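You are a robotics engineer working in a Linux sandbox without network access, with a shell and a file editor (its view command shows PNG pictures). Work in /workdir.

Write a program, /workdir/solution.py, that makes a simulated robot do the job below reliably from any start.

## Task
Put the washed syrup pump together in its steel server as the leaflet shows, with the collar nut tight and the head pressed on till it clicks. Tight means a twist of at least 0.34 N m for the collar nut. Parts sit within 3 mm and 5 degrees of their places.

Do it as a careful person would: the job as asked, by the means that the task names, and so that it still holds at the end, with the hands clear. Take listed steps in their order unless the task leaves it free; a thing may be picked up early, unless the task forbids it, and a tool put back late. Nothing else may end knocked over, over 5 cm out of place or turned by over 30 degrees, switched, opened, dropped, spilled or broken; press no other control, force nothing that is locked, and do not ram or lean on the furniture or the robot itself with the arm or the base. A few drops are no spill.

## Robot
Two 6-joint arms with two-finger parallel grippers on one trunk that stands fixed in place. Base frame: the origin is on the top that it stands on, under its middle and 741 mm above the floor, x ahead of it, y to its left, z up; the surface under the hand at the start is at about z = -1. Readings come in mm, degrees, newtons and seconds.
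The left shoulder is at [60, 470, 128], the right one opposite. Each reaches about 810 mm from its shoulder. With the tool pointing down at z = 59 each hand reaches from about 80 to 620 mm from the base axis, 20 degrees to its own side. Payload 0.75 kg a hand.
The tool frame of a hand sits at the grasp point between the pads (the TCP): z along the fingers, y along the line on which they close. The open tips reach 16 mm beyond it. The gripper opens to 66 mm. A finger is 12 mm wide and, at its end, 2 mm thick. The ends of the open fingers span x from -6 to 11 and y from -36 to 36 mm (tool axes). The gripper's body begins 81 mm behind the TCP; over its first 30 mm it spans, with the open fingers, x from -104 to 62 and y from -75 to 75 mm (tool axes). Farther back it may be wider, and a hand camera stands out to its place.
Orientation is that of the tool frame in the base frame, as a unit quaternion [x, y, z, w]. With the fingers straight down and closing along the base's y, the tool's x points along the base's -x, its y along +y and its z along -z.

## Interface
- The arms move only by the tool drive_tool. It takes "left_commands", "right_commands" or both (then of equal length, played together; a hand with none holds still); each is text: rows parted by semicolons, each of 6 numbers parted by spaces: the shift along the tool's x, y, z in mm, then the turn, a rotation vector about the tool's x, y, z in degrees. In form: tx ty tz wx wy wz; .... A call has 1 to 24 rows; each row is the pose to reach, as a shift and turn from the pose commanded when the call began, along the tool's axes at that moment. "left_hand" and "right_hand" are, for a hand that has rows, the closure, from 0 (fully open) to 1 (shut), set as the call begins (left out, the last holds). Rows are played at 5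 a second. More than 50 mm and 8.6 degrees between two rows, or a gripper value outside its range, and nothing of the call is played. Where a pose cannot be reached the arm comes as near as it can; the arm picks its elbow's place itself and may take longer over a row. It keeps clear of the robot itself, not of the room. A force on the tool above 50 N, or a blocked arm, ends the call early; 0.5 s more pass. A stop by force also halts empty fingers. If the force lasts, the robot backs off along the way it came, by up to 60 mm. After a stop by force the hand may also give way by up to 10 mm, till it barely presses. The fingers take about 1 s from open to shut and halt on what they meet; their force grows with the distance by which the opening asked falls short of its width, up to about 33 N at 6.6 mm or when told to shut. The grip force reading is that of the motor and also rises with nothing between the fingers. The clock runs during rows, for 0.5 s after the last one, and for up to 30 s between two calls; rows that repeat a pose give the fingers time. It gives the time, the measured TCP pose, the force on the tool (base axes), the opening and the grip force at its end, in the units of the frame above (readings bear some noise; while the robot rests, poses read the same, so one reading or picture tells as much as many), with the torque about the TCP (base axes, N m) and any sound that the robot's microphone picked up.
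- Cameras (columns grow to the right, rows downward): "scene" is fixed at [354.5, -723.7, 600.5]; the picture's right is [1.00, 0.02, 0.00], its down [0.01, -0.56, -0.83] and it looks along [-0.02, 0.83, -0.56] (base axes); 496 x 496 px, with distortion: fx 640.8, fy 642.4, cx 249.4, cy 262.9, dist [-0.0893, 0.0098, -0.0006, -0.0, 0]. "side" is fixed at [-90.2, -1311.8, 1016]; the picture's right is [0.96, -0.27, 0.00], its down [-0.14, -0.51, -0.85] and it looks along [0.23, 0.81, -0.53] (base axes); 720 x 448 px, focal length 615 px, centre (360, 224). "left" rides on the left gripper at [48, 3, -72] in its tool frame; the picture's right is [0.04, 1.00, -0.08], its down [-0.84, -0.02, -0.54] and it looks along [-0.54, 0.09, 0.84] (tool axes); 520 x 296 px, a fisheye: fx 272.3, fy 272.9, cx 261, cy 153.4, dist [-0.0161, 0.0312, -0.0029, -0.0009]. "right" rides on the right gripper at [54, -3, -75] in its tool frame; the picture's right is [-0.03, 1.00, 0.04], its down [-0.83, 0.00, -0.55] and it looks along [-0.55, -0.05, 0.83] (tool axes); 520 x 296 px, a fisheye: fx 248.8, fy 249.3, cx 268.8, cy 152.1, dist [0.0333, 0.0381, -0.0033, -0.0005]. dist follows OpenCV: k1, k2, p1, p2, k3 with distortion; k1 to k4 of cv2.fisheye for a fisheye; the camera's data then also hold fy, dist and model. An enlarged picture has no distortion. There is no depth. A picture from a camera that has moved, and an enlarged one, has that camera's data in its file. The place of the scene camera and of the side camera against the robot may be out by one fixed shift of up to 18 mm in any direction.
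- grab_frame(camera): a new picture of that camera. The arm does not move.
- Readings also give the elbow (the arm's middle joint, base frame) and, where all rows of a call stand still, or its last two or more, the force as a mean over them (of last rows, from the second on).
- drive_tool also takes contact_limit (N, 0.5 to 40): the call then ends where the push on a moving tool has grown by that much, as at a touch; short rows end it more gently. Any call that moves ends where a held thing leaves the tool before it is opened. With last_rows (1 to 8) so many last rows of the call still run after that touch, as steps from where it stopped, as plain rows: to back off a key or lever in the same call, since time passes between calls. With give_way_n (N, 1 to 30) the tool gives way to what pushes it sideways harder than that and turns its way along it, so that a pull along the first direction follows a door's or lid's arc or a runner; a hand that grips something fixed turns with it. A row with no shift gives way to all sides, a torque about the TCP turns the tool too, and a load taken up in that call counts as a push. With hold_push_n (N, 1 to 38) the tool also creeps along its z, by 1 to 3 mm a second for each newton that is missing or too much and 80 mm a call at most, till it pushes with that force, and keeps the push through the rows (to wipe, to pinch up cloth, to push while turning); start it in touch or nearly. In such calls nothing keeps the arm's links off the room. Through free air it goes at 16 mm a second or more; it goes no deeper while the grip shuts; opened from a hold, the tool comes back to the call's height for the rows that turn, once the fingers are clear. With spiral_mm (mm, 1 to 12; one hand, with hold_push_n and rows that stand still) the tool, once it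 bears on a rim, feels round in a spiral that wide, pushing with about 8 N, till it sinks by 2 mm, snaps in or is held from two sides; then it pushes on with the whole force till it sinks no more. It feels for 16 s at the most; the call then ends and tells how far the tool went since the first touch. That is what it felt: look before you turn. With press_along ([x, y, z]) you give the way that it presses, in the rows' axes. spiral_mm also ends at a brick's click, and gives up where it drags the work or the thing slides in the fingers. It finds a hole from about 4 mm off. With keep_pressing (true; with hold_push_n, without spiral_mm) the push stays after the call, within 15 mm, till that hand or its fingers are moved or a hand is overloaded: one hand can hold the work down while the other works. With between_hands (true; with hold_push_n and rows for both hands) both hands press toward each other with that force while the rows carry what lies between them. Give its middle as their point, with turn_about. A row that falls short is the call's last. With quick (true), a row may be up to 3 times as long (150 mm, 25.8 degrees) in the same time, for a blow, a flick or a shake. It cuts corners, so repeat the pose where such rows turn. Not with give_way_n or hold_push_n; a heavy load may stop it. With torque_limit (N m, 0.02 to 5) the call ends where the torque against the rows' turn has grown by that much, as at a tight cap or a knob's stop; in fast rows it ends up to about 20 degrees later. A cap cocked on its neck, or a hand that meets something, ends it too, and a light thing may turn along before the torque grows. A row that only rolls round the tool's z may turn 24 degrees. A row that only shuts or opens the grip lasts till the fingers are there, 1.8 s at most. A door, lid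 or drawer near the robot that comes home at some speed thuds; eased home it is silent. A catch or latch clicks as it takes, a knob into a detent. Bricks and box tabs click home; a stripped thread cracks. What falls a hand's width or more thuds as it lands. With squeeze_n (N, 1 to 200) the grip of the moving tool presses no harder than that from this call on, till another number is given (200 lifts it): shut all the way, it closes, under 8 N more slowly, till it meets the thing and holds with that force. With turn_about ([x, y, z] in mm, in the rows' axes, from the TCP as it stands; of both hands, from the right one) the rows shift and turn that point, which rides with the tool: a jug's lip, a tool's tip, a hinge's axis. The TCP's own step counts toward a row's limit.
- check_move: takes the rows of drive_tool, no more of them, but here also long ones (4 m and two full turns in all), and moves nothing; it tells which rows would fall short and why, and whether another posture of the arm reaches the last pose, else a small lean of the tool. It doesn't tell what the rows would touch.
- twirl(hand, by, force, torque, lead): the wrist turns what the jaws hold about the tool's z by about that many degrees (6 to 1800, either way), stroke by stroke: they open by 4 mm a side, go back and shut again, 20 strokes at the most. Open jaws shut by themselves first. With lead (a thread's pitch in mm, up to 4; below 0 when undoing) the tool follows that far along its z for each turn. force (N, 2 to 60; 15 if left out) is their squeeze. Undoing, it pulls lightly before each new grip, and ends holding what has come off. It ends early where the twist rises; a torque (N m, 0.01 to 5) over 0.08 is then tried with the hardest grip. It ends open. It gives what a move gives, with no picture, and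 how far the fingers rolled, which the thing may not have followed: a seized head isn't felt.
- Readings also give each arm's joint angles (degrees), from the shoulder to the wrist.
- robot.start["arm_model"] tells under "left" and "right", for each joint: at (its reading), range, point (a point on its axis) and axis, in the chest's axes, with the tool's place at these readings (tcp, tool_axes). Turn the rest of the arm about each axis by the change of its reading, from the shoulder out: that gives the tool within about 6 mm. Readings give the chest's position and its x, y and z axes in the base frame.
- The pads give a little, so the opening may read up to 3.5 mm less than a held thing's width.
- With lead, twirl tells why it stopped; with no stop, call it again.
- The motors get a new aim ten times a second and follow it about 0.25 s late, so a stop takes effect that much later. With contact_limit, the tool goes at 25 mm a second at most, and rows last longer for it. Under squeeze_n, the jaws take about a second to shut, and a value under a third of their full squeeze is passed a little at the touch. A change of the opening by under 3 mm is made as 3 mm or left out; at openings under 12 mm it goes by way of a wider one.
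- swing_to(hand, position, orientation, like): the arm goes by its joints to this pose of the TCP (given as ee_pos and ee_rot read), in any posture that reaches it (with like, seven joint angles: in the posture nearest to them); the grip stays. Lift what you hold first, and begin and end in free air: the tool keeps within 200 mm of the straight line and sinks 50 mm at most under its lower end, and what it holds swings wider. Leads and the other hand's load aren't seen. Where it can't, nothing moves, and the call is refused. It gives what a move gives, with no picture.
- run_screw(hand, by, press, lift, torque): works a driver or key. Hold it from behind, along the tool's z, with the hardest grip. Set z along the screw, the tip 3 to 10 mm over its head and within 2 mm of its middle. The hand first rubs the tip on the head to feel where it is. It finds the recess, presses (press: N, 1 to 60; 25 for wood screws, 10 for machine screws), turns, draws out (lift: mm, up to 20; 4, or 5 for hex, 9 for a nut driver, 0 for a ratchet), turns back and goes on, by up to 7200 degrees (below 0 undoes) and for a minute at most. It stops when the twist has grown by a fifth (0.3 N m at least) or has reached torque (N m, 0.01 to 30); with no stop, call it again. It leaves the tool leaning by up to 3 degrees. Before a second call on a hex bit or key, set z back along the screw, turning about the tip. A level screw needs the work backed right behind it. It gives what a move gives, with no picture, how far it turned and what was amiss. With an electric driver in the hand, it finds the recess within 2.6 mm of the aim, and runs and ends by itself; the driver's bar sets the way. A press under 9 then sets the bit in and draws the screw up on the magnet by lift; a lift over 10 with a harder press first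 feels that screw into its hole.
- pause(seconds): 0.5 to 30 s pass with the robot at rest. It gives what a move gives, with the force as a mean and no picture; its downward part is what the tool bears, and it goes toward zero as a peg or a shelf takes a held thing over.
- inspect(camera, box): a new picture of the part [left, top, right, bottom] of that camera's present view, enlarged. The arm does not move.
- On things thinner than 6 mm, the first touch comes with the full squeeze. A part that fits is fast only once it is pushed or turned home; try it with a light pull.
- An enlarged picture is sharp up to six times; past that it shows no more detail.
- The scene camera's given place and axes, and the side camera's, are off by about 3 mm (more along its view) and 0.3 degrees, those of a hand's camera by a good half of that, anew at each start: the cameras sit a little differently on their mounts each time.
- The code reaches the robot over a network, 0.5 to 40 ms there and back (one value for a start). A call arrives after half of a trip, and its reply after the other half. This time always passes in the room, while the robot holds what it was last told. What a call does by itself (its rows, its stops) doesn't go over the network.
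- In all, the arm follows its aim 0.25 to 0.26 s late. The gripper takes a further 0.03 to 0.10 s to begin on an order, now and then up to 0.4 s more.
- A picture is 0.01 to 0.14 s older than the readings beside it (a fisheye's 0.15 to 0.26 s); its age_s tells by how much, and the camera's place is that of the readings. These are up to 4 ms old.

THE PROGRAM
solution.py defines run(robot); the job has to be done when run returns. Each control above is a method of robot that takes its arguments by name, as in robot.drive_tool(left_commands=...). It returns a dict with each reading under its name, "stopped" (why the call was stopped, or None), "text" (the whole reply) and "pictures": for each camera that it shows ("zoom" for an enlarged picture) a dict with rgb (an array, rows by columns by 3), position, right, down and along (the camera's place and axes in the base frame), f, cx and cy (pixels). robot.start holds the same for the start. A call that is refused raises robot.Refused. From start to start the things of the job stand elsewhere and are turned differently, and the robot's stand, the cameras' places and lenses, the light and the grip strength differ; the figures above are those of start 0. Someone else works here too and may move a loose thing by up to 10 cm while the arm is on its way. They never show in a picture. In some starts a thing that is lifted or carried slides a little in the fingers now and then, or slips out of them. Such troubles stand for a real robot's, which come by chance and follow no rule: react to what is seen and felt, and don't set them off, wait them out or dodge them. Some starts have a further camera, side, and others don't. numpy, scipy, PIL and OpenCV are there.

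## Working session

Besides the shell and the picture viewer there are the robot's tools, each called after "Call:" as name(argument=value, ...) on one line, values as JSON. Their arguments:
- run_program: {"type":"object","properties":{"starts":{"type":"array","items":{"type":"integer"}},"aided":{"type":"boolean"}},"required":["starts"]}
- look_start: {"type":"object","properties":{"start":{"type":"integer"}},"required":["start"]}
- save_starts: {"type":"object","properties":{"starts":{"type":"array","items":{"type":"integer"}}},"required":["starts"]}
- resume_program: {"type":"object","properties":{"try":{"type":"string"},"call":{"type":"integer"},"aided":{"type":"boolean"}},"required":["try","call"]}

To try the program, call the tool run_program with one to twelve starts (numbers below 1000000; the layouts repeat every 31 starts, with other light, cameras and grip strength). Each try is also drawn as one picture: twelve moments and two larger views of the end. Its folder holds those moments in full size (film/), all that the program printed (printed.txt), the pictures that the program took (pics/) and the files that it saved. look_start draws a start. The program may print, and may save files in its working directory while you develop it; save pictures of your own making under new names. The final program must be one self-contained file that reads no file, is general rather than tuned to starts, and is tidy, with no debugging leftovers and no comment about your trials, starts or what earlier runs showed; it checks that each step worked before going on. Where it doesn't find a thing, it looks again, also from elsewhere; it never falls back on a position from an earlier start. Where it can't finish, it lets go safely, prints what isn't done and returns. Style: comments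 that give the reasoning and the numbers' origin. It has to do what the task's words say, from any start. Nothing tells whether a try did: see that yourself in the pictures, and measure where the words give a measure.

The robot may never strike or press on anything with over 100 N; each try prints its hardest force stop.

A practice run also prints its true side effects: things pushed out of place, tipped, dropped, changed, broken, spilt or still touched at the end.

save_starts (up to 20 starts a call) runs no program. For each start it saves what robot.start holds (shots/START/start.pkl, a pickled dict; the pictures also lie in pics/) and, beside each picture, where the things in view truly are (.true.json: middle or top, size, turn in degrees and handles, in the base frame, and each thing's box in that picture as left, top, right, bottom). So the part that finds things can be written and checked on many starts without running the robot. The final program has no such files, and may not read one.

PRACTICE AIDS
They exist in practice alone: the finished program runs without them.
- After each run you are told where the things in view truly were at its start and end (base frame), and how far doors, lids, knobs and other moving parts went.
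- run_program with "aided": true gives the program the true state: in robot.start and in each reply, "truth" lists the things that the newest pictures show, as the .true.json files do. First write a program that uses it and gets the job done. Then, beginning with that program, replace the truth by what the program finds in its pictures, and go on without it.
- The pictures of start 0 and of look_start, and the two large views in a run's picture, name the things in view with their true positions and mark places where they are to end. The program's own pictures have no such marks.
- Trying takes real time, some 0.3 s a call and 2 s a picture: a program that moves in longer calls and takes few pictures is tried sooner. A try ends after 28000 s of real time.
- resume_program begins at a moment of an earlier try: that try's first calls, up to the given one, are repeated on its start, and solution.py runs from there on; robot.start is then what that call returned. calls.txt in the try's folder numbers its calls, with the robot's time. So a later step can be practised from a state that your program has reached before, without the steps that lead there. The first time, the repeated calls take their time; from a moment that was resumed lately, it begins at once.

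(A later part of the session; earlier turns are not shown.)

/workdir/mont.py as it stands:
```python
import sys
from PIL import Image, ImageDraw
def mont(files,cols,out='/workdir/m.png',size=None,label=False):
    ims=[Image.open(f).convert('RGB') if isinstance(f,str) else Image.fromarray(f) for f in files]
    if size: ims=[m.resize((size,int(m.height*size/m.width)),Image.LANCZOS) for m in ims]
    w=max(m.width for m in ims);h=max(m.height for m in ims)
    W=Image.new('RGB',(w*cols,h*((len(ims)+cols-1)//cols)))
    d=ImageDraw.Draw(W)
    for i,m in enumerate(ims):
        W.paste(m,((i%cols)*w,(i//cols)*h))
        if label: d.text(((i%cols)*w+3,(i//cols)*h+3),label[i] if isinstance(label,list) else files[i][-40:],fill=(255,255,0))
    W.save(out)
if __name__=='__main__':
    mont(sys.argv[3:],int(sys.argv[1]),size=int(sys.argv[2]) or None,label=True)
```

View /workdir/m.png

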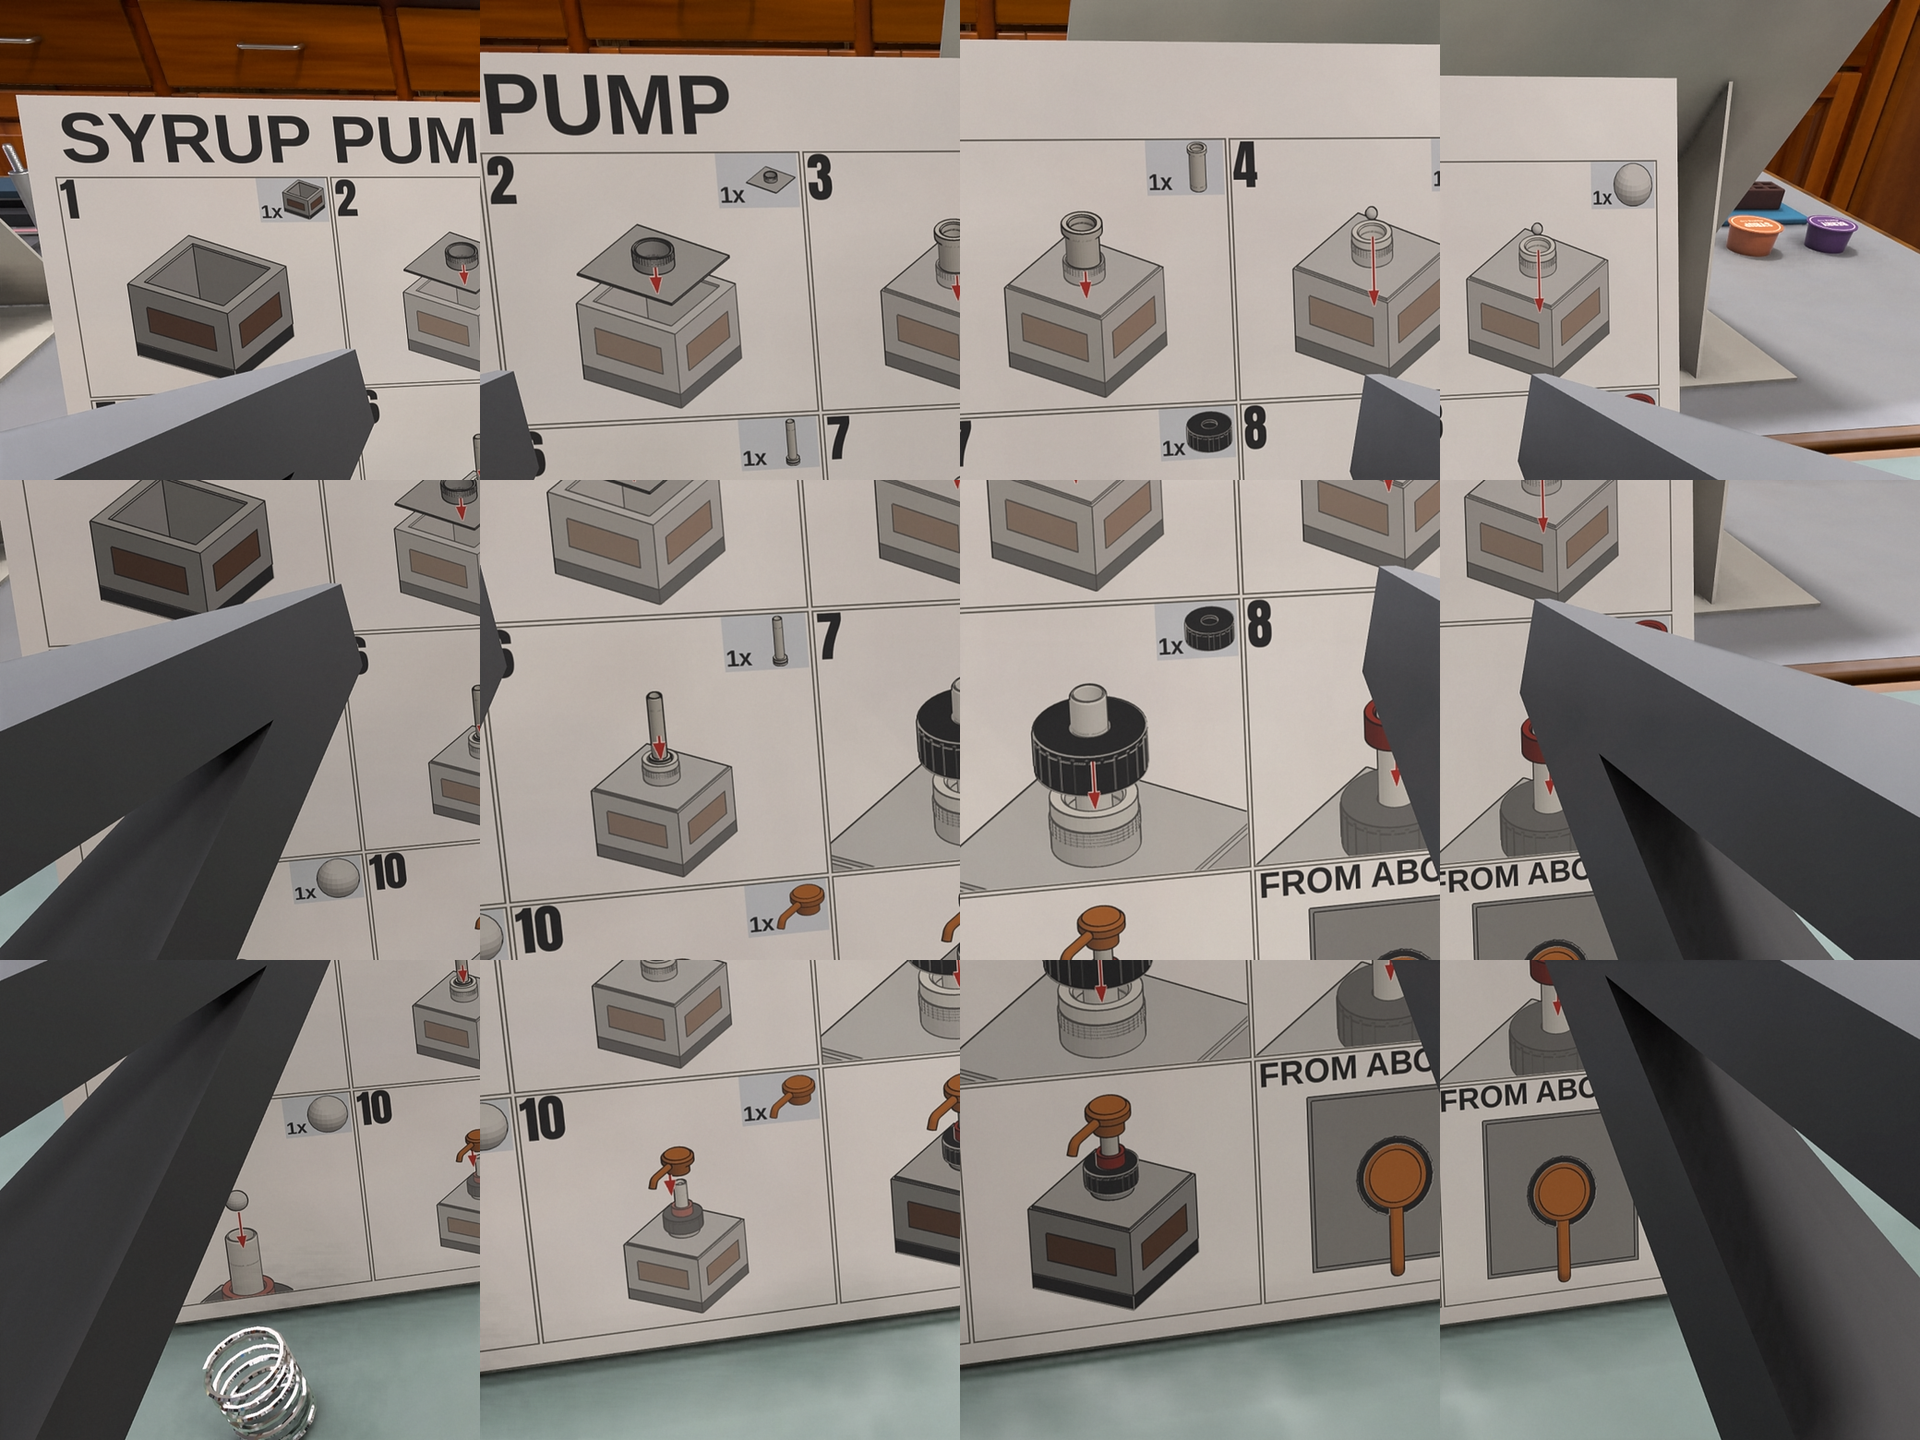

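```bash
cd /workdir; python3 -c "
from mont import mont
mont([f'shots/{i}/pics/000_scene.png' for i in range(12)],4,size=480,label=[str(i) for i in range(12)])
mont([f'shots/{i}/pics/000_scene.png' for i in range(12,20)],4,size=480,out='m2.png',label=[str(i) for i in range(12,20)])"
python3 - <<'E'
import json,glob,pickle,numpy as np
for i in range(20):
    d=pickle.load(open(f'/workdir/shots/{i}/start.pkl','rb'))
    p=d['pictures']['scene']
    print(i,list(d['pictures']),p['position'],p['along'],p['f'],p['rgb'].shape,d['left_ee_pos'],d['right_ee_pos'])
E
```

```text
0 ['scene', 'right', 'left', 'side'] [ 354.5 -723.7  600.5] [-0.0206  0.8297 -0.5578] 640.8 (496, 496, 3) [348.8, 62.1, 245.3] [298.5, -190.9, 288.7]
1 ['scene', 'right', 'left', 'side'] [ -93.8  206.1 1334. ] [ 0.2853 -0.1215 -0.9507] 622.2 (496, 496, 3) [270.1, 107.4, 286.7] [328.9, -131.4, 237.2]
2 ['scene', 'right', 'left', 'side'] [  22.  -211.5  955.3] [ 0.3041  0.0919 -0.9482] 535.0 (496, 496, 3) [351.0, 52.6, 239.6] [338.6, -383.4, 267.5]
3 ['scene', 'right', 'left', 'side'] [143.5 197.4 968.6] [ 0.2056 -0.282  -0.9371] 491.1 (496, 496, 3) [335.4, 114.2, 240.4] [304.1, -182.5, 241.5]
4 ['scene', 'right', 'left', 'side'] [   1.2 -189.3 1041.3] [ 0.3955  0.1717 -0.9023] 411.8 (496, 496, 3) [282.4, 345.0, 371.5] [395.4, -470.4, 204.1]
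5 ['scene', 'right', 'left', 'side'] [ -51.4   16.2 1516.9] [ 0.2073  0.0029 -0.9783] 543.4 (496, 496, 3) [396.2, 471.0, 267.0] [380.3, -425.3, 270.9]
6 ['scene', 'right', 'left', 'side'] [ 102.7 -171.6  994.7] [ 0.2022  0.0338 -0.9788] 444.3 (496, 496, 3) [290.4, 6.7, 238.0] [397.0, -407.9, 280.1]
7 ['scene', 'right', 'left', 'side'] [ 563.    66.2 1354.5] [-0.1731 -0.1099 -0.9788] 634.7 (496, 496, 3) [341.2, 96.4, 237.1] [306.4, -179.2, 281.8]
8 ['scene', 'right', 'left', 'side'] [579.5 139.2 909.8] [-0.2668 -0.1969 -0.9434] 568.0 (496, 496, 3) [338.7, 103.7, 239.1] [312.7, -167.0, 238.9]
9 ['scene', 'right', 'left', 'side'] [  64.2  262.6 1091.6] [ 0.1572 -0.2619 -0.9522] 450.9 (496, 496, 3) [300.0, 470.4, 314.3] [275.8, -315.1, 317.2]
10 ['scene', 'right', 'left', 'side'] [ 152.2 -130.6  970.5] [ 0.2478  0.0028 -0.9688] 573.1 (496, 496, 3) [284.2, 60.1, 289.2] [275.1, -223.3, 312.2]
11 ['scene', 'right', 'left', 'side'] [ 519.1 -242.  1313.2] [-0.1501  0.2152 -0.965 ] 628.4 (496, 496, 3) [347.9, 68.7, 238.0] [313.6, -164.9, 239.0]
12 ['scene', 'right', 'left', 'side'] [ 244.   217.9 1106.8] [ 0.0918 -0.3543 -0.9306] 634.7 (496, 496, 3) [396.8, 469.4, 298.6] [295.4, -296.2, 303.4]
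13 ['scene', 'right', 'left', 'side'] [607.  -42.1 930.5] [-0.258   0.1378 -0.9563] 553.7 (496, 496, 3) [332.3, 123.5, 237.8] [317.5, -158.0, 238.7]
14 ['scene', 'right', 'left', 'side'] [ 79.1  39.4 976.1] [ 0.2577  0.0419 -0.9653] 497.7 (496, 496, 3) [294.0, 198.7, 268.0] [345.3, -81.4, 240.9]
15 ['scene', 'right', 'left', 'side'] [-132.3  -88.3 1123.4] [ 0.4156  0.1095 -0.9029] 396.0 (496, 496, 3) [372.7, 383.9, 235.8] [395.5, -470.0, 204.7]
16 ['scene', 'right', 'left', 'side'] [  56.1  -93.6 1099.1] [ 0.23    0.0821 -0.9697] 375.0 (496, 496, 3) [327.4, 261.3, 244.7] [395.5, -469.7, 204.2]
17 ['scene', 'right', 'left', 'side'] [ -20.9  -64.3 1028.9] [ 0.283   0.1425 -0.9485] 459.9 (496, 496, 3) [265.9, 116.7, 290.1] [335.6, -114.6, 236.7]
18 ['scene', 'right', 'left', 'side'] [927.8  89.  688.4] [-0.7263  0.0346 -0.6865] 517.2 (496, 496, 3) [279.8, 218.3, 328.9] [288.2, -28.7, 242.1]
19 ['scene', 'right', 'left', 'side'] [ -36.1   40.7 1253.3] [ 0.335  -0.0771 -0.9391] 634.7 (496, 496, 3) [346.2, 77.9, 237.4] [314.4, -163.5, 238.0]
```

View /workdir/m.png

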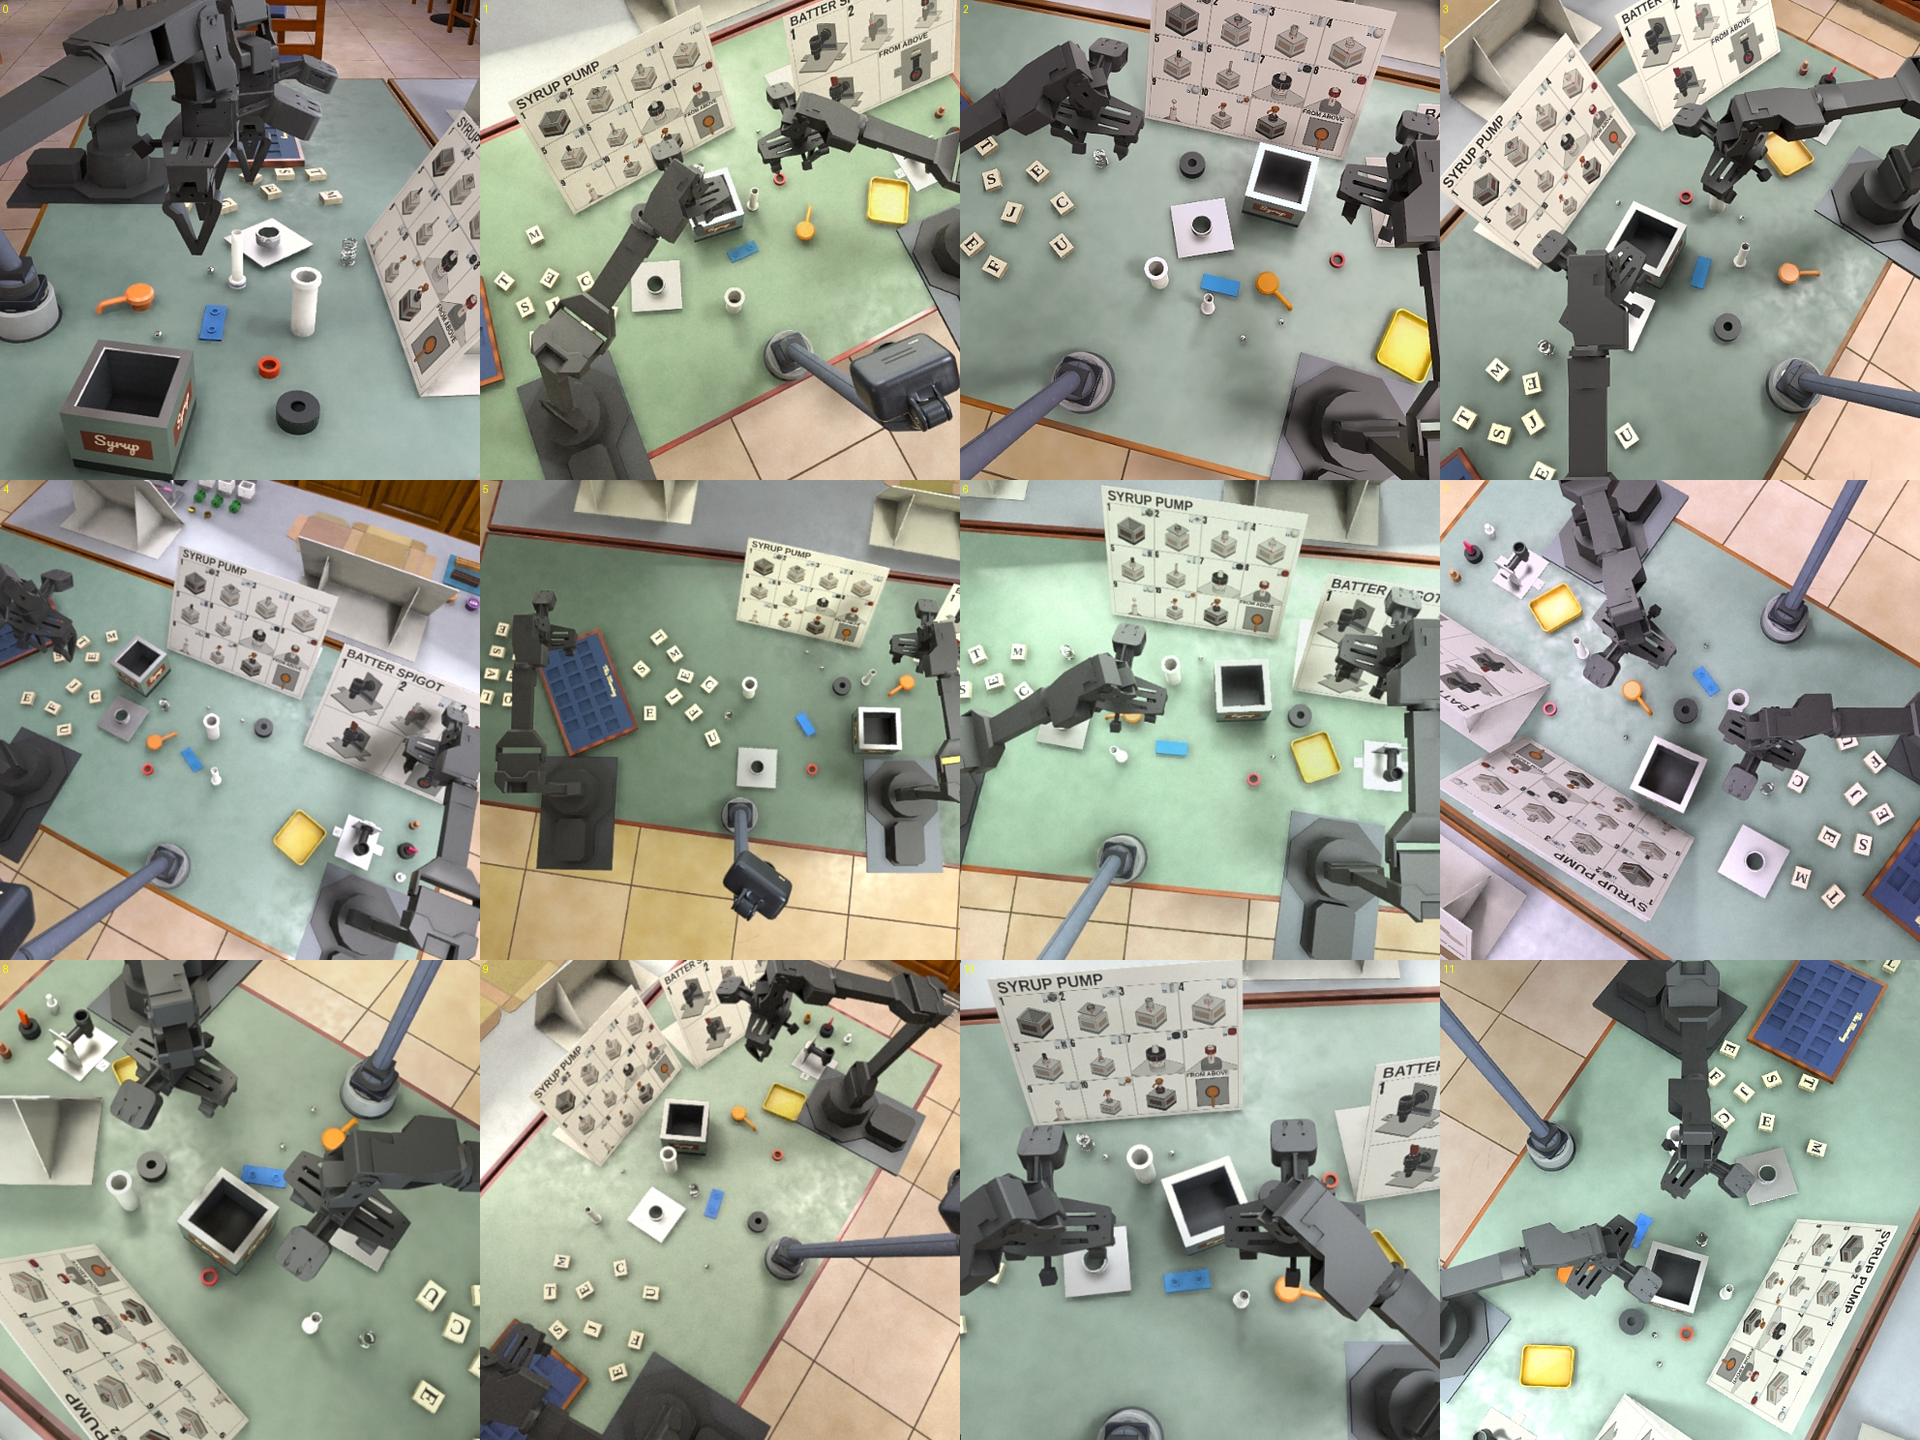

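View /workdir/m2.png

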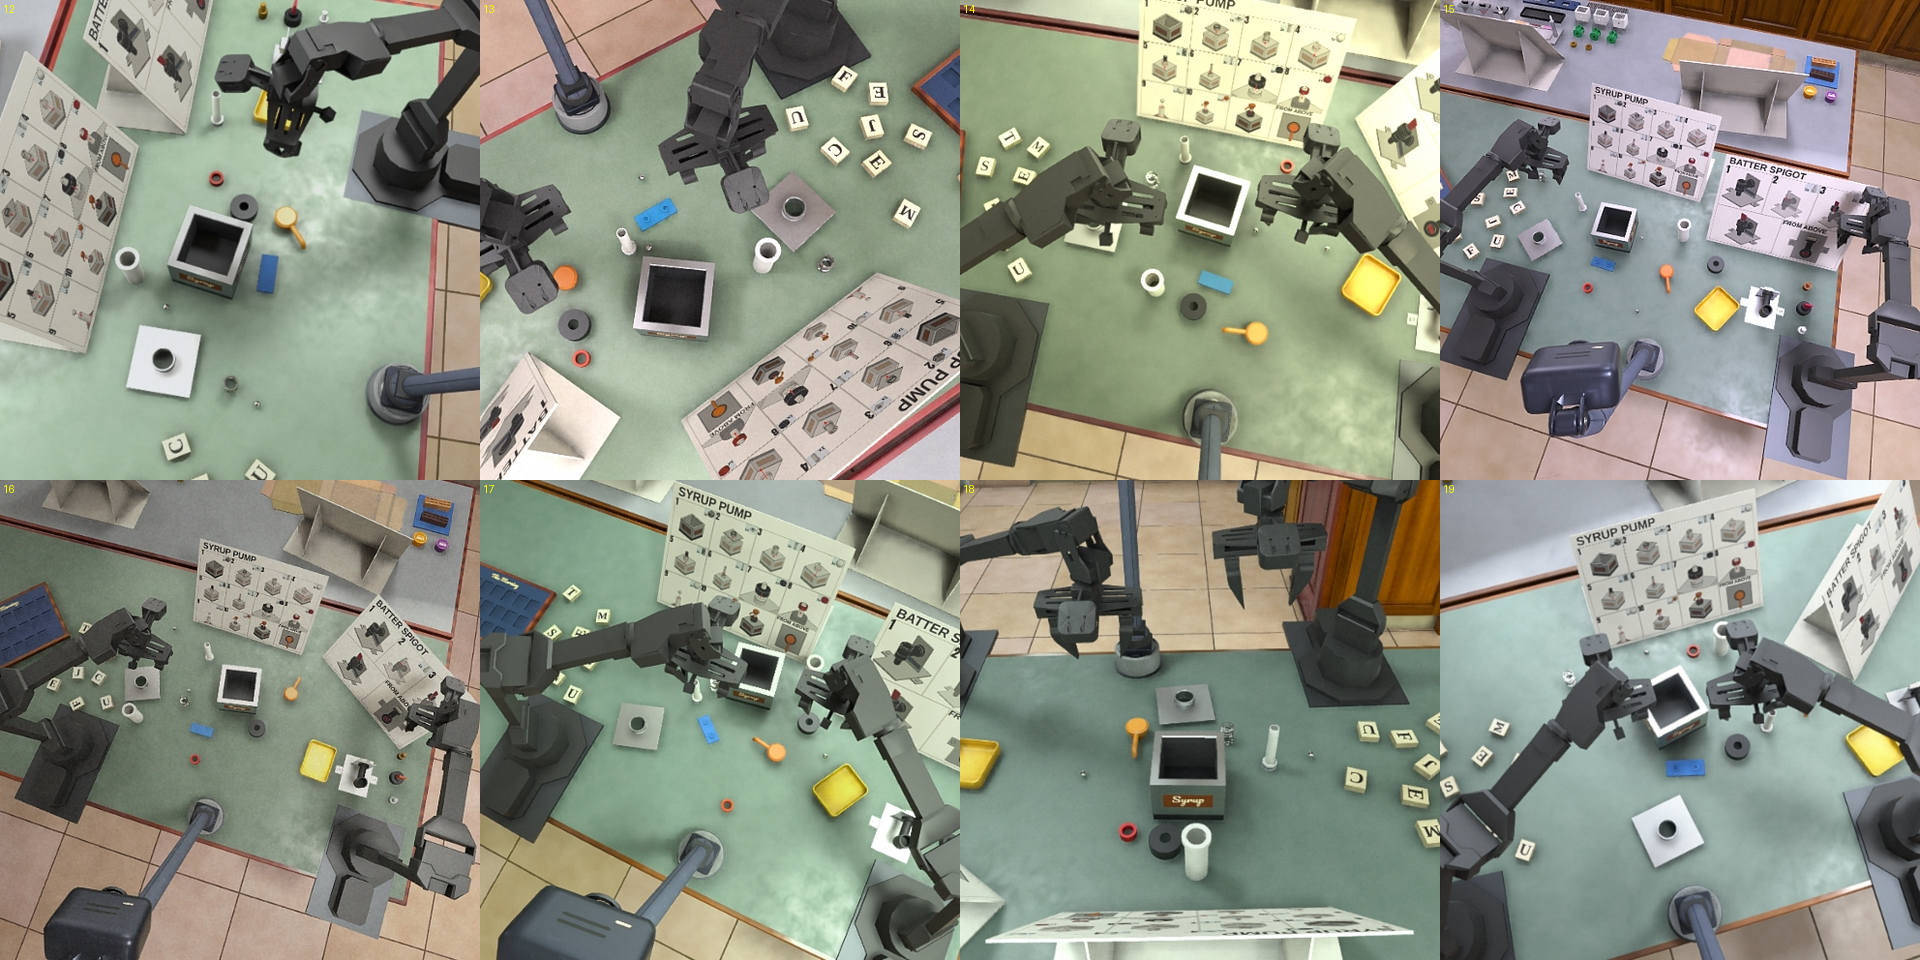

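```bash
cd /workdir; python3 - <<'E'
import json,glob,pickle,numpy as np
from collections import defaultdict
T=defaultdict(list)
for i in range(20):
    th={}
    for f in glob.glob(f'/workdir/shots/{i}/pics/*.true.json'):
        for t in json.load(open(f))['things']:
            th[(t['name'],tuple(t['centre']))]=t
    for (n,c),t in th.items(): T[n].append((i,t))
for n in T:
    if n in('letter tile',):continue
    print(n)
    if n in ['syrup server','server lid','pump cylinder','valve ball','pump spring','pump plunger','portion ring','collar nut','pump head','leaflet']:
        print('  ',' | '.join(f"{i}:{[int(a) for a in t['centre']]} y{int(t['yaw'])}"+(f" T{t['tilt']}" if t['tilt'] else '') for i,t in T[n]))
    s=np.array([t['size'] for i,t in T[n]]);print('   size',s.min(0),s.max(0), set(k for i,t in T[n] for k in t))
for i in range(20):
    d=pickle.load(open(f'/workdir/shots/{i}/start.pkl','rb'))
    p=d['pictures']['side']
    print(i,p['position'],p['along'],p['f'],p['rgb'].shape, d['pictures']['left']['f'],d['pictures']['right']['f'],d['pictures']['left']['rgb'].shape)
E
```

```text
syrup server
   0:[210, -220, 48] y171 | 1:[380, 28, 40] y-94 | 2:[459, -240, 42] y91 | 3:[407, -51, 44] y-80 | 4:[467, 324, 46] y-102 | 5:[243, -392, 40] y89 | 6:[416, -204, 43] y-78 | 7:[455, -27, 40] y98 | 8:[377, -50, 42] y-91 | 9:[404, -166, 41] y116 | 10:[389, -122, 48] y111 | 11:[412, -96, 40] y109 | 12:[388, -160, 49] y-4 | 13:[441, -12, 41] y146 | 15:[358, 201, 38] y-87 | 16:[393, 36, 45] y13 | 17:[436, 75, 39] y-80 | 18:[380, 103, 45] y-93 | 19:[418, -45, 40] y-74
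   size [115. 115.  93.] [123. 123.  99.] {'box', 'tilt', 'name', 'yaw', 'size', 'centre', 'foot_top_z'}
server lid
   0:[376, 213, 14] y129 | 1:[262, 212, 7] y71 | 2:[345, -117, 10] y26 | 3:[373, 96, 10] y-76 | 4:[310, 309, 13] y-94 | 5:[140, -49, 7] y-3 | 6:[285, 200, 9] y-1 | 7:[509, 223, 6] y3 | 8:[237, 138, 10] y-176 | 9:[348, 72, 8] y87 | 10:[299, 75, 14] y7 | 11:[448, 227, 7] y-130 | 12:[421, 48, 15] y-175 | 13:[385, 259, 7] y-75 | 15:[272, 439, 5] y-40 | 16:[320, 348, 12] y25 | 17:[205, 281, 6] y-71 | 18:[152, 102, 12] y-176 | 19:[172, 16, 7] y-167
   size [110. 110.  28.] [117. 117.  30.] {'box', 'tilt', 'name', 'yaw', 'size', 'centre', 'foot_top_z'}
pump cylinder
   0:[425, -15, 49] y98 | 1:[151, 67, 41] y124 | 2:[221, -71, 43] y-74 | 3:[353, -237, 45] y-154 | 4:[370, 46, 47] y-44 | 5:[368, -25, 41] y155 | 6:[439, -37, 44] y-106 | 7:[242, 12, 41] y86 | 8:[438, -226, 43] y-163 | 9:[388, -61, 42] y29 | 10:[463, -6, 49] y-97 | 11:[241, 162, 41] y-5 | 12:[523, -96, 50] y153 | 13:[446, 159, 42] y-161 | 15:[403, -10, 39] y-103 | 16:[210, 317, 46] y134 | 17:[515, -45, 40] y-112 | 18:[531, 108, 46] y-147 | 19:[550, -193, 41] y-9
   size [41. 41. 95.] [ 44.  44. 101.] {'box', 'tilt', 'name', 'yaw', 'size', 'centre', 'foot_top_z'}
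valve ball
   0:[278, 126, 6] y143 | 0:[211, -37, 6] y92 | 1:[467, 64, -2] y101 | 1:[532, -164, -2] y-71 | 2:[210, -313, 1] y83 | 2:[161, -253, 1] y-53 | 3:[539, -107, 1] y84 | 3:[290, -244, 1] y97 | 4:[437, 95, 5] y127 | 4:[440, -13, 5] y-160 | 5:[497, -202, -2] y160 | 5:[446, -248, -2] y70 | 6:[284, -303, 1] y-89 | 6:[501, -94, 1] y75 | 7:[150, -122, -3] y-43 | 7:[430, -160, -3] y-134 | 8:[189, -69, 1] y-82 | 8:[92, -66, 1] y68 | 9:[494, 17, 0] y125 | 9:[164, 121, 0] y164 | 10:[504, -53, 6] y-90 | 10:[494, 71, 6] y-45 | 11:[487, -256, -2] y138 | 11:[444, -212, -2] y-156 | 12:[447, -50, 6] y109 | 12:[239, 80, 6] y177 | 13:[323, -10, -1] y-49 | 13:[190, 39, -1] y-28 | 15:[126, 64, -3] y-108 | 16:[348, 195, 3] y153 | 16:[538, 325, 3] y-118 | 17:[376, 242, -2] y-67 | 17:[341, -163, -2] y-100 | 18:[305, 336, 4] y-56 | 18:[332, -88, 4] y-141 | 19:[411, -255, -1] y90 | 19:[578, -26, -1] y-94
   size [12. 12. 12.] [13. 13. 13.] {'box', 'tilt', 'name', 'yaw', 'size', 'centre', 'foot_top_z'}
pump spring
   0:[514, 163, 21] y98 | 1:[485, 14, 13] y-146 | 2:[425, 123, 16] y-12 | 3:[445, 238, 16] y17 | 4:[391, 212, 20] y90 | 5:[291, 33, 13] y-4 | 6:[456, 229, 16] y146 | 7:[361, 166, 13] y149 | 8:[395, 242, 16] y56 | 9:[296, -32, 15] y-83 | 10:[518, 106, 21] y-102 | 11:[411, 17, 13] y-85 | 12:[293, 60, 21] y-145 | 13:[502, 256, 14] y173 | 15:[496, 522, 11] y82 | 16:[308, 191, 18] y129 | 17:[386, 159, 13] y-82 | 18:[255, 181, 18] y114 | 19:[548, 155, 13] y-12
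   size [24. 23. 41.] [26. 25. 44.] {'box', 'tilt', 'name', 'yaw', 'size', 'centre', 'foot_top_z'}
pump plunger
   0:[325, 95, 50] y1 | 1:[356, -70, 42] y-155 | 2:[196, -175, 44] y166 | 3:[235, -153, 46] y123 | 4:[249, -18, 48] y64 | 5:[406, -379, 42] y-110 | 6:[226, 48, 45] y72 | 7:[319, -352, 42] y157 | 8:[430, 154, 44] y-102 | 9:[475, 164, 43] y90 | 10:[235, -181, 50] y107 | 11:[521, -51, 42] y18 | 12:[461, -470, 51] y-23 | 13:[306, -43, 43] y-41 | 15:[418, 343, 39] y-128 | 16:[480, 174, 47] y109 | 17:[338, 187, 41] y-36 | 18:[323, 254, 47] y75 | 19:[344, -243, 42] y56
   size [26. 26. 97.] [ 28.  28. 103.] {'box', 'tilt', 'name', 'yaw', 'size', 'centre', 'foot_top_z'}
portion ring
   0:[374, -103, 6] y-32 | 1:[394, -159, -1] y-157 | 2:[358, -388, 2] y130 | 3:[422, -210, 1] y-88 | 4:[202, 167, 6] y-61 | 5:[136, -210, -1] y-179 | 6:[224, -265, 1] y-176 | 7:[469, -343, -2] y4 | 8:[464, -28, 2] y40 | 9:[155, -242, 1] y-99 | 10:[454, -345, 6] y-2 | 11:[499, -171, -2] y171 | 12:[426, -334, 7] y-178 | 13:[447, -202, -1] y-106 | 15:[157, 231, -3] y-19 | 16:[148, 94, 4] y-136 | 17:[127, -3, -2] y162 | 18:[461, 0, 4] y46 | 19:[557, -130, -1] y48
   size [28. 28. 13.] [30. 30. 14.] {'box', 'tilt', 'name', 'yaw', 'size', 'centre', 'foot_top_z'}
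collar nut
   0:[409, -187, 10] y-19 | 1:[434, 180, 3] y147 | 2:[470, -59, 6] y-171 | 3:[175, -18, 6] y17 | 4:[441, -79, 10] y29 | 5:[389, -305, 3] y34 | 6:[391, -353, 5] y-83 | 7:[307, -79, 2] y-79 | 8:[365, -234, 6] y-129 | 9:[109, -46, 5] y113 | 10:[423, -241, 11] y-9 | 11:[388, -217, 3] y180 | 12:[355, -282, 11] y-109 | 13:[389, -188, 4] y149 | 15:[332, -133, 2] y90 | 16:[304, -53, 8] y29 | 17:[399, -93, 3] y149 | 18:[484, 61, 8] y-6 | 19:[313, -169, 3] y-180
   size [52. 52. 21.] [56. 56. 23.] {'box', 'tilt', 'name', 'yaw', 'size', 'centre', 'foot_top_z'}
pump head
   0:[151, 29, 14] y-66 | 1:[265, -170, 6] y53 | 2:[259, -288, 9] y-30 | 3:[115, -205, 9] y-51 | 4:[294, 169, 13] y49 | 5:[386, -482, 6] y-145 | 6:[324, 63, 9] y-164 | 7:[342, -182, 6] y161 | 8:[107, 6, 9] y-99 | 9:[286, -286, 8] y-104 | 10:[249, -286, 14] y-12 | 11:[228, -196, 6] y139 | 12:[253, -262, 15] y-135 | 13:[304, -191, 7] y-7 | 15:[246, 2, 5] y-69 | 16:[468, -123, 12] y80 | 17:[295, -30, 6] y171 | 18:[254, 6, 12] y87 | 19:[389, -345, 7] y-104
   size [43. 89. 28.] [46. 95. 30.] {'box', 'tilt', 'name', 'yaw', 'size', 'centre', 'foot_top_z'}
ball rest
   size [71. 30.  7.] [82. 35.  8.] {'box', 'tilt', 'name', 'yaw', 'size', 'centre', 'foot_top_z'}
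leaflet
   0:[652, 49, 123] y-87 | 1:[638, 121, 136] y-82 | 4:[535, -428, 142] y-92 | 6:[554, -539, 128] y-90 | 6:[678, -65, 128] y-90 | 11:[670, -17, 123] y-86 | 13:[687, 132, 130] y-82 | 15:[509, -296, 124] y-90 | 16:[575, -388, 120] y-124 | 17:[556, -368, 133] y-90 | 17:[648, 199, 133] y-90
   size [388. 178. 245.] [455. 209. 287.] {'box', 'tilt', 'name', 'yaw', 'size', 'centre', 'foot_top_z'}
scrap tray
   size [ 85. 102.  20.] [ 95. 117.  23.] {'box', 'tilt', 'name', 'yaw', 'size', 'centre', 'foot_top_z'}
letter board
   size [321. 215.  16.] [341. 222.  18.] {'box', 'tilt', 'name', 'yaw', 'size', 'centre', 'foot_top_z'}
0 [  -90.2 -1311.8  1016. ] [ 0.2276  0.8147 -0.5333] 615.4 (448, 720, 3) 272.3 248.8 (296, 520, 3)
1 [572.7 506.6 805.2] [-0.3078 -0.5123 -0.8017] 520.9 (448, 720, 3) 274.0 283.1 (296, 520, 3)
2 [ 944.4 -292.9  596.7] [-0.7944  0.2137 -0.5685] 614.3 (448, 720, 3) 257.2 261.3 (296, 520, 3)
3 [ 274.6 -692.4  648. ] [ 0.1173  0.7695 -0.6278] 598.4 (448, 720, 3) 246.6 264.5 (296, 520, 3)
4 [855.1 435.8 671.9] [-0.5859 -0.4333 -0.6849] 557.6 (448, 720, 3) 274.5 277.4 (296, 520, 3)
5 [-58.  726.7 806. ] [ 0.3784 -0.7194 -0.5824] 615.4 (448, 720, 3) 270.1 274.1 (296, 520, 3)
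6 [852.1 -88.1 782.9] [-0.6351  0.0145 -0.7723] 519.5 (448, 720, 3) 269.4 273.8 (296, 520, 3)
7 [ 185.6 -682.   745.6] [ 0.1323  0.6846 -0.7168] 557.4 (448, 720, 3) 254.7 287.5 (296, 520, 3)
8 [263.  663.8 598.4] [ 0.1167 -0.7835 -0.6104] 615.4 (448, 720, 3) 266.1 286.6 (296, 520, 3)
9 [942.2 -46.9 792.6] [-0.679   0.1102 -0.7258] 559.2 (448, 720, 3) 262.4 273.1 (296, 520, 3)
10 [ 234.5 -768.9  639.2] [ 0.138   0.782  -0.6077] 593.3 (448, 720, 3) 279.3 281.1 (296, 520, 3)
11 [ -169.4 -1049.6  1263.1] [ 0.2846  0.6478 -0.7066] 615.4 (448, 720, 3) 274.1 259.4 (296, 520, 3)
12 [-249.3 -863.4 1553.4] [ 0.3474  0.439  -0.8286] 615.4 (448, 720, 3) 242.2 271.4 (296, 520, 3)
13 [ 57.  423.8 783.2] [ 0.4123 -0.4886 -0.7689] 615.4 (448, 720, 3) 260.6 248.1 (296, 520, 3)
14 [830.3 139.4 801.8] [-0.5879 -0.0813 -0.8049] 470.1 (448, 720, 3) 271.1 236.7 (296, 520, 3)
15 [-150.7 -640.8  835.1] [ 0.5123  0.5888 -0.6252] 615.4 (448, 720, 3) 262.5 279.1 (296, 520, 3)
16 [-141.  -663.   746.5] [ 0.4557  0.67   -0.586 ] 609.2 (448, 720, 3) 270.4 271.3 (296, 520, 3)
17 [260.7 842.  649.4] [ 0.0086 -0.8154 -0.5789] 615.4 (448, 720, 3) 280.4 261.8 (296, 520, 3)
18 [ 72.8 777.9 594.2] [ 0.3747 -0.7373 -0.5621] 615.4 (448, 720, 3) 254.0 268.2 (296, 520, 3)
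19 [ 199.2 -687.5  712. ] [ 0.2431  0.6817 -0.69  ] 530.6 (448, 720, 3) 262.3 263.4 (296, 520, 3)
```

```bash
cd /workdir
cat > solution.py <<'E'
import numpy as np, cv2, pickle, os, sys, json
from PIL import Image
from scipy.spatial.transform import Rotation as Ro
def proj(p,P):
    R=np.array([p['right'],p['down'],p['along']])
    X=(R@(np.array(P,float)-p['position']))
    K=np.array([[p['f'],0,p['cx']],[0,p.get('fy',p['f']),p['cy']],[0,0,1]])
    if p.get('model')=='fisheye':
        return cv2.fisheye.distortPoints((X[:2]/X[2]).reshape(1,1,2),K,np.array(p['dist'])).ravel(),np.linalg.norm(X)
    return cv2.projectPoints(X.reshape(1,3),np.zeros(3),np.zeros(3),K,np.array(p.get('dist',np.zeros(5))))[0].ravel(),X[2]
def run(robot):
    print(os.getcwd(),os.path.exists('/workdir/mont.py'),os.cpu_count())
    LOG=[]
    def z(cam,box,name):
        r=robot.inspect(camera=cam,box=box)
        p=r['pictures']['zoom']
        Image.fromarray(p['rgb']).save(name+'.png')
        LOG.append((name,r))
        return p
    tr=robot.start['truth']
    print(type(tr),str(tr)[:600])
    r=robot.swing_to(hand='left',position=[300,470,300],orientation=[0,1,0,0])
    r=robot.swing_to(hand='right',position=[300,-420,330],orientation=[0,1,0,0])
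    print(r.keys())
    p=robot.start['pictures']['scene']
    things=tr['things'] if isinstance(tr,dict) else tr
    for k,t in enumerate(things[:11]):
        u,d=proj(p,t['centre'])
        h=max(41,max(t['size'])*0.85*p['f']/d)
        b=[int(max(0,u[0]-h)),int(max(0,u[1]-h)),int(min(496,u[0]+h)),int(min(496,u[1]+h))]
        z('scene',b,f's{k}')
    pickle.dump((robot.start,LOG),open('log.pkl','wb'))
E
```

```text
(no output)
```

Call:
run_program(starts=[0], aided=true)

```text
start 0: the program ran to its end; ended at 5 s after 13 calls; force stops 0; side effects: none; picture: runs/004_start0/film.png
truly, at the start (base frame, mm): syrup server middle [210.0, -220.0, 48.0], turned 171.0 degrees; server lid middle [376.0, 213.0, 14.0], turned 129.0 degrees; pump cylinder middle [425.0, -15.0, 49.0], turned 98.0 degrees; valve ball middle [278.0, 126.0, 6.0], turned 143.0 degrees; pump spring middle [514.0, 163.0, 21.0], turned 98.0 degrees; pump plunger middle [325.0, 95.0, 50.0], turned 1.0 degrees; portion ring middle [374.0, -103.0, 6.0], turned -32.0 degrees; valve ball middle [211.0, -37.0, 6.0], turned 92.0 degrees; collar nut middle [409.0, -187.0, 10.0], turned -19.0 degrees; pump head middle [151.0, 29.0, 14.0], turned -66.0 degrees; ball rest middle [291.0, -3.0, 3.0], turned -94.0 degrees; leaflet middle [652.0, 49.0, 123.0], turned -87.0 degrees; scrap tray middle [334.0, -402.0, 9.0], turned -107.0 degrees; letter tile middle [293.0, 342.0, 6.0], turned -58.0 degrees; letter tile middle [206.0, 345.0, 6.0], turned -100.0 degrees; letter tile middle [385.0, 403.0, 6.0], turned 25.0 degrees
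truly, at the end (base frame, mm): syrup server middle [210.0, -220.0, 48.0], turned 171.0 degrees; server lid middle [376.0, 213.0, 14.0], turned 129.0 degrees; pump cylinder middle [425.0, -15.0, 49.0], turned 98.0 degrees; valve ball middle [278.0, 126.0, 6.0], turned 143.0 degrees; pump spring middle [514.0, 163.0, 21.0], turned 98.0 degrees; pump plunger middle [325.0, 95.0, 50.0], turned 1.0 degrees; portion ring middle [374.0, -103.0, 6.0], turned -32.0 degrees; valve ball middle [211.0, -37.0, 6.0], turned 92.0 degrees; collar nut middle [409.0, -187.0, 10.0], turned -19.0 degrees; pump head middle [151.0, 29.0, 14.0], turned -66.0 degrees; letter tile middle [342.0, 465.0, 6.0], turned -128.0 degrees; letter tile middle [204.0, 481.0, 6.0], turned -95.0 degrees; letter tile middle [222.0, 407.0, 6.0], turned -1.0 degrees; letter tile middle [385.0, 403.0, 6.0], turned 25.0 degrees; letter tile middle [416.0, 483.0, 6.0], turned -83.0 degrees; letter tile middle [293.0, 342.0, 6.0], turned -58.0 degrees
/workdir/runs/004_start0 True 2
<class 'list'> [{'name': 'syrup server', 'centre': [210.0, -220.0, 48.0], 'size': [121.0, 121.0, 98.0], 'yaw': 171.0, 'tilt': 0, 'foot_top_z': [-1.0, 97.0]}, {'name': 'server lid', 'centre': [376.0, 213.0, 14.0], 'size': [115.0, 115.0, 30.0], 'yaw': 129.0, 'tilt': 0, 'foot_top_z': [-1.0, 29.0]}, {'name': 'pump cylinder', 'centre': [425.0, -15.0, 49.0], 'size': [43.0, 43.0, 100.0], 'yaw': 98.0, 'tilt': 0, 'foot_top_z': [-1.0, 99.0]}, {'name': 'valve ball', 'centre': [278.0, 126.0, 6.0], 'size': [13.0, 13.0, 13.0], 'yaw': 143.0, 'tilt': 0, 'foot_top_z': [-1.0, 12.0]}, {'name': 'pump spring', 'centre': [514.0, 
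dict_keys(['stopped', 'text', 't', 'left_ee_pos', 'left_ee_rot', 'left_force', 'left_moment', 'left_opening', 'left_grasp_force', 'left_joint angles', 'left_elbow', 'right_ee_pos', 'right_ee_rot', 'right_force', 'right_moment', 'right_opening', 'right_grasp_force', 'right_joint angles', 'right_elbow', 'chest position', 'chest axes', 'truth', 'pictures'])
```

```bash
cd /workdir; python3 -c "
from mont import mont
mont([f'runs/004_start0/s{i}.png' for i in [0,1,2,3,4,5,6,8,9,10]],4)"
```

```text
(no output)
```

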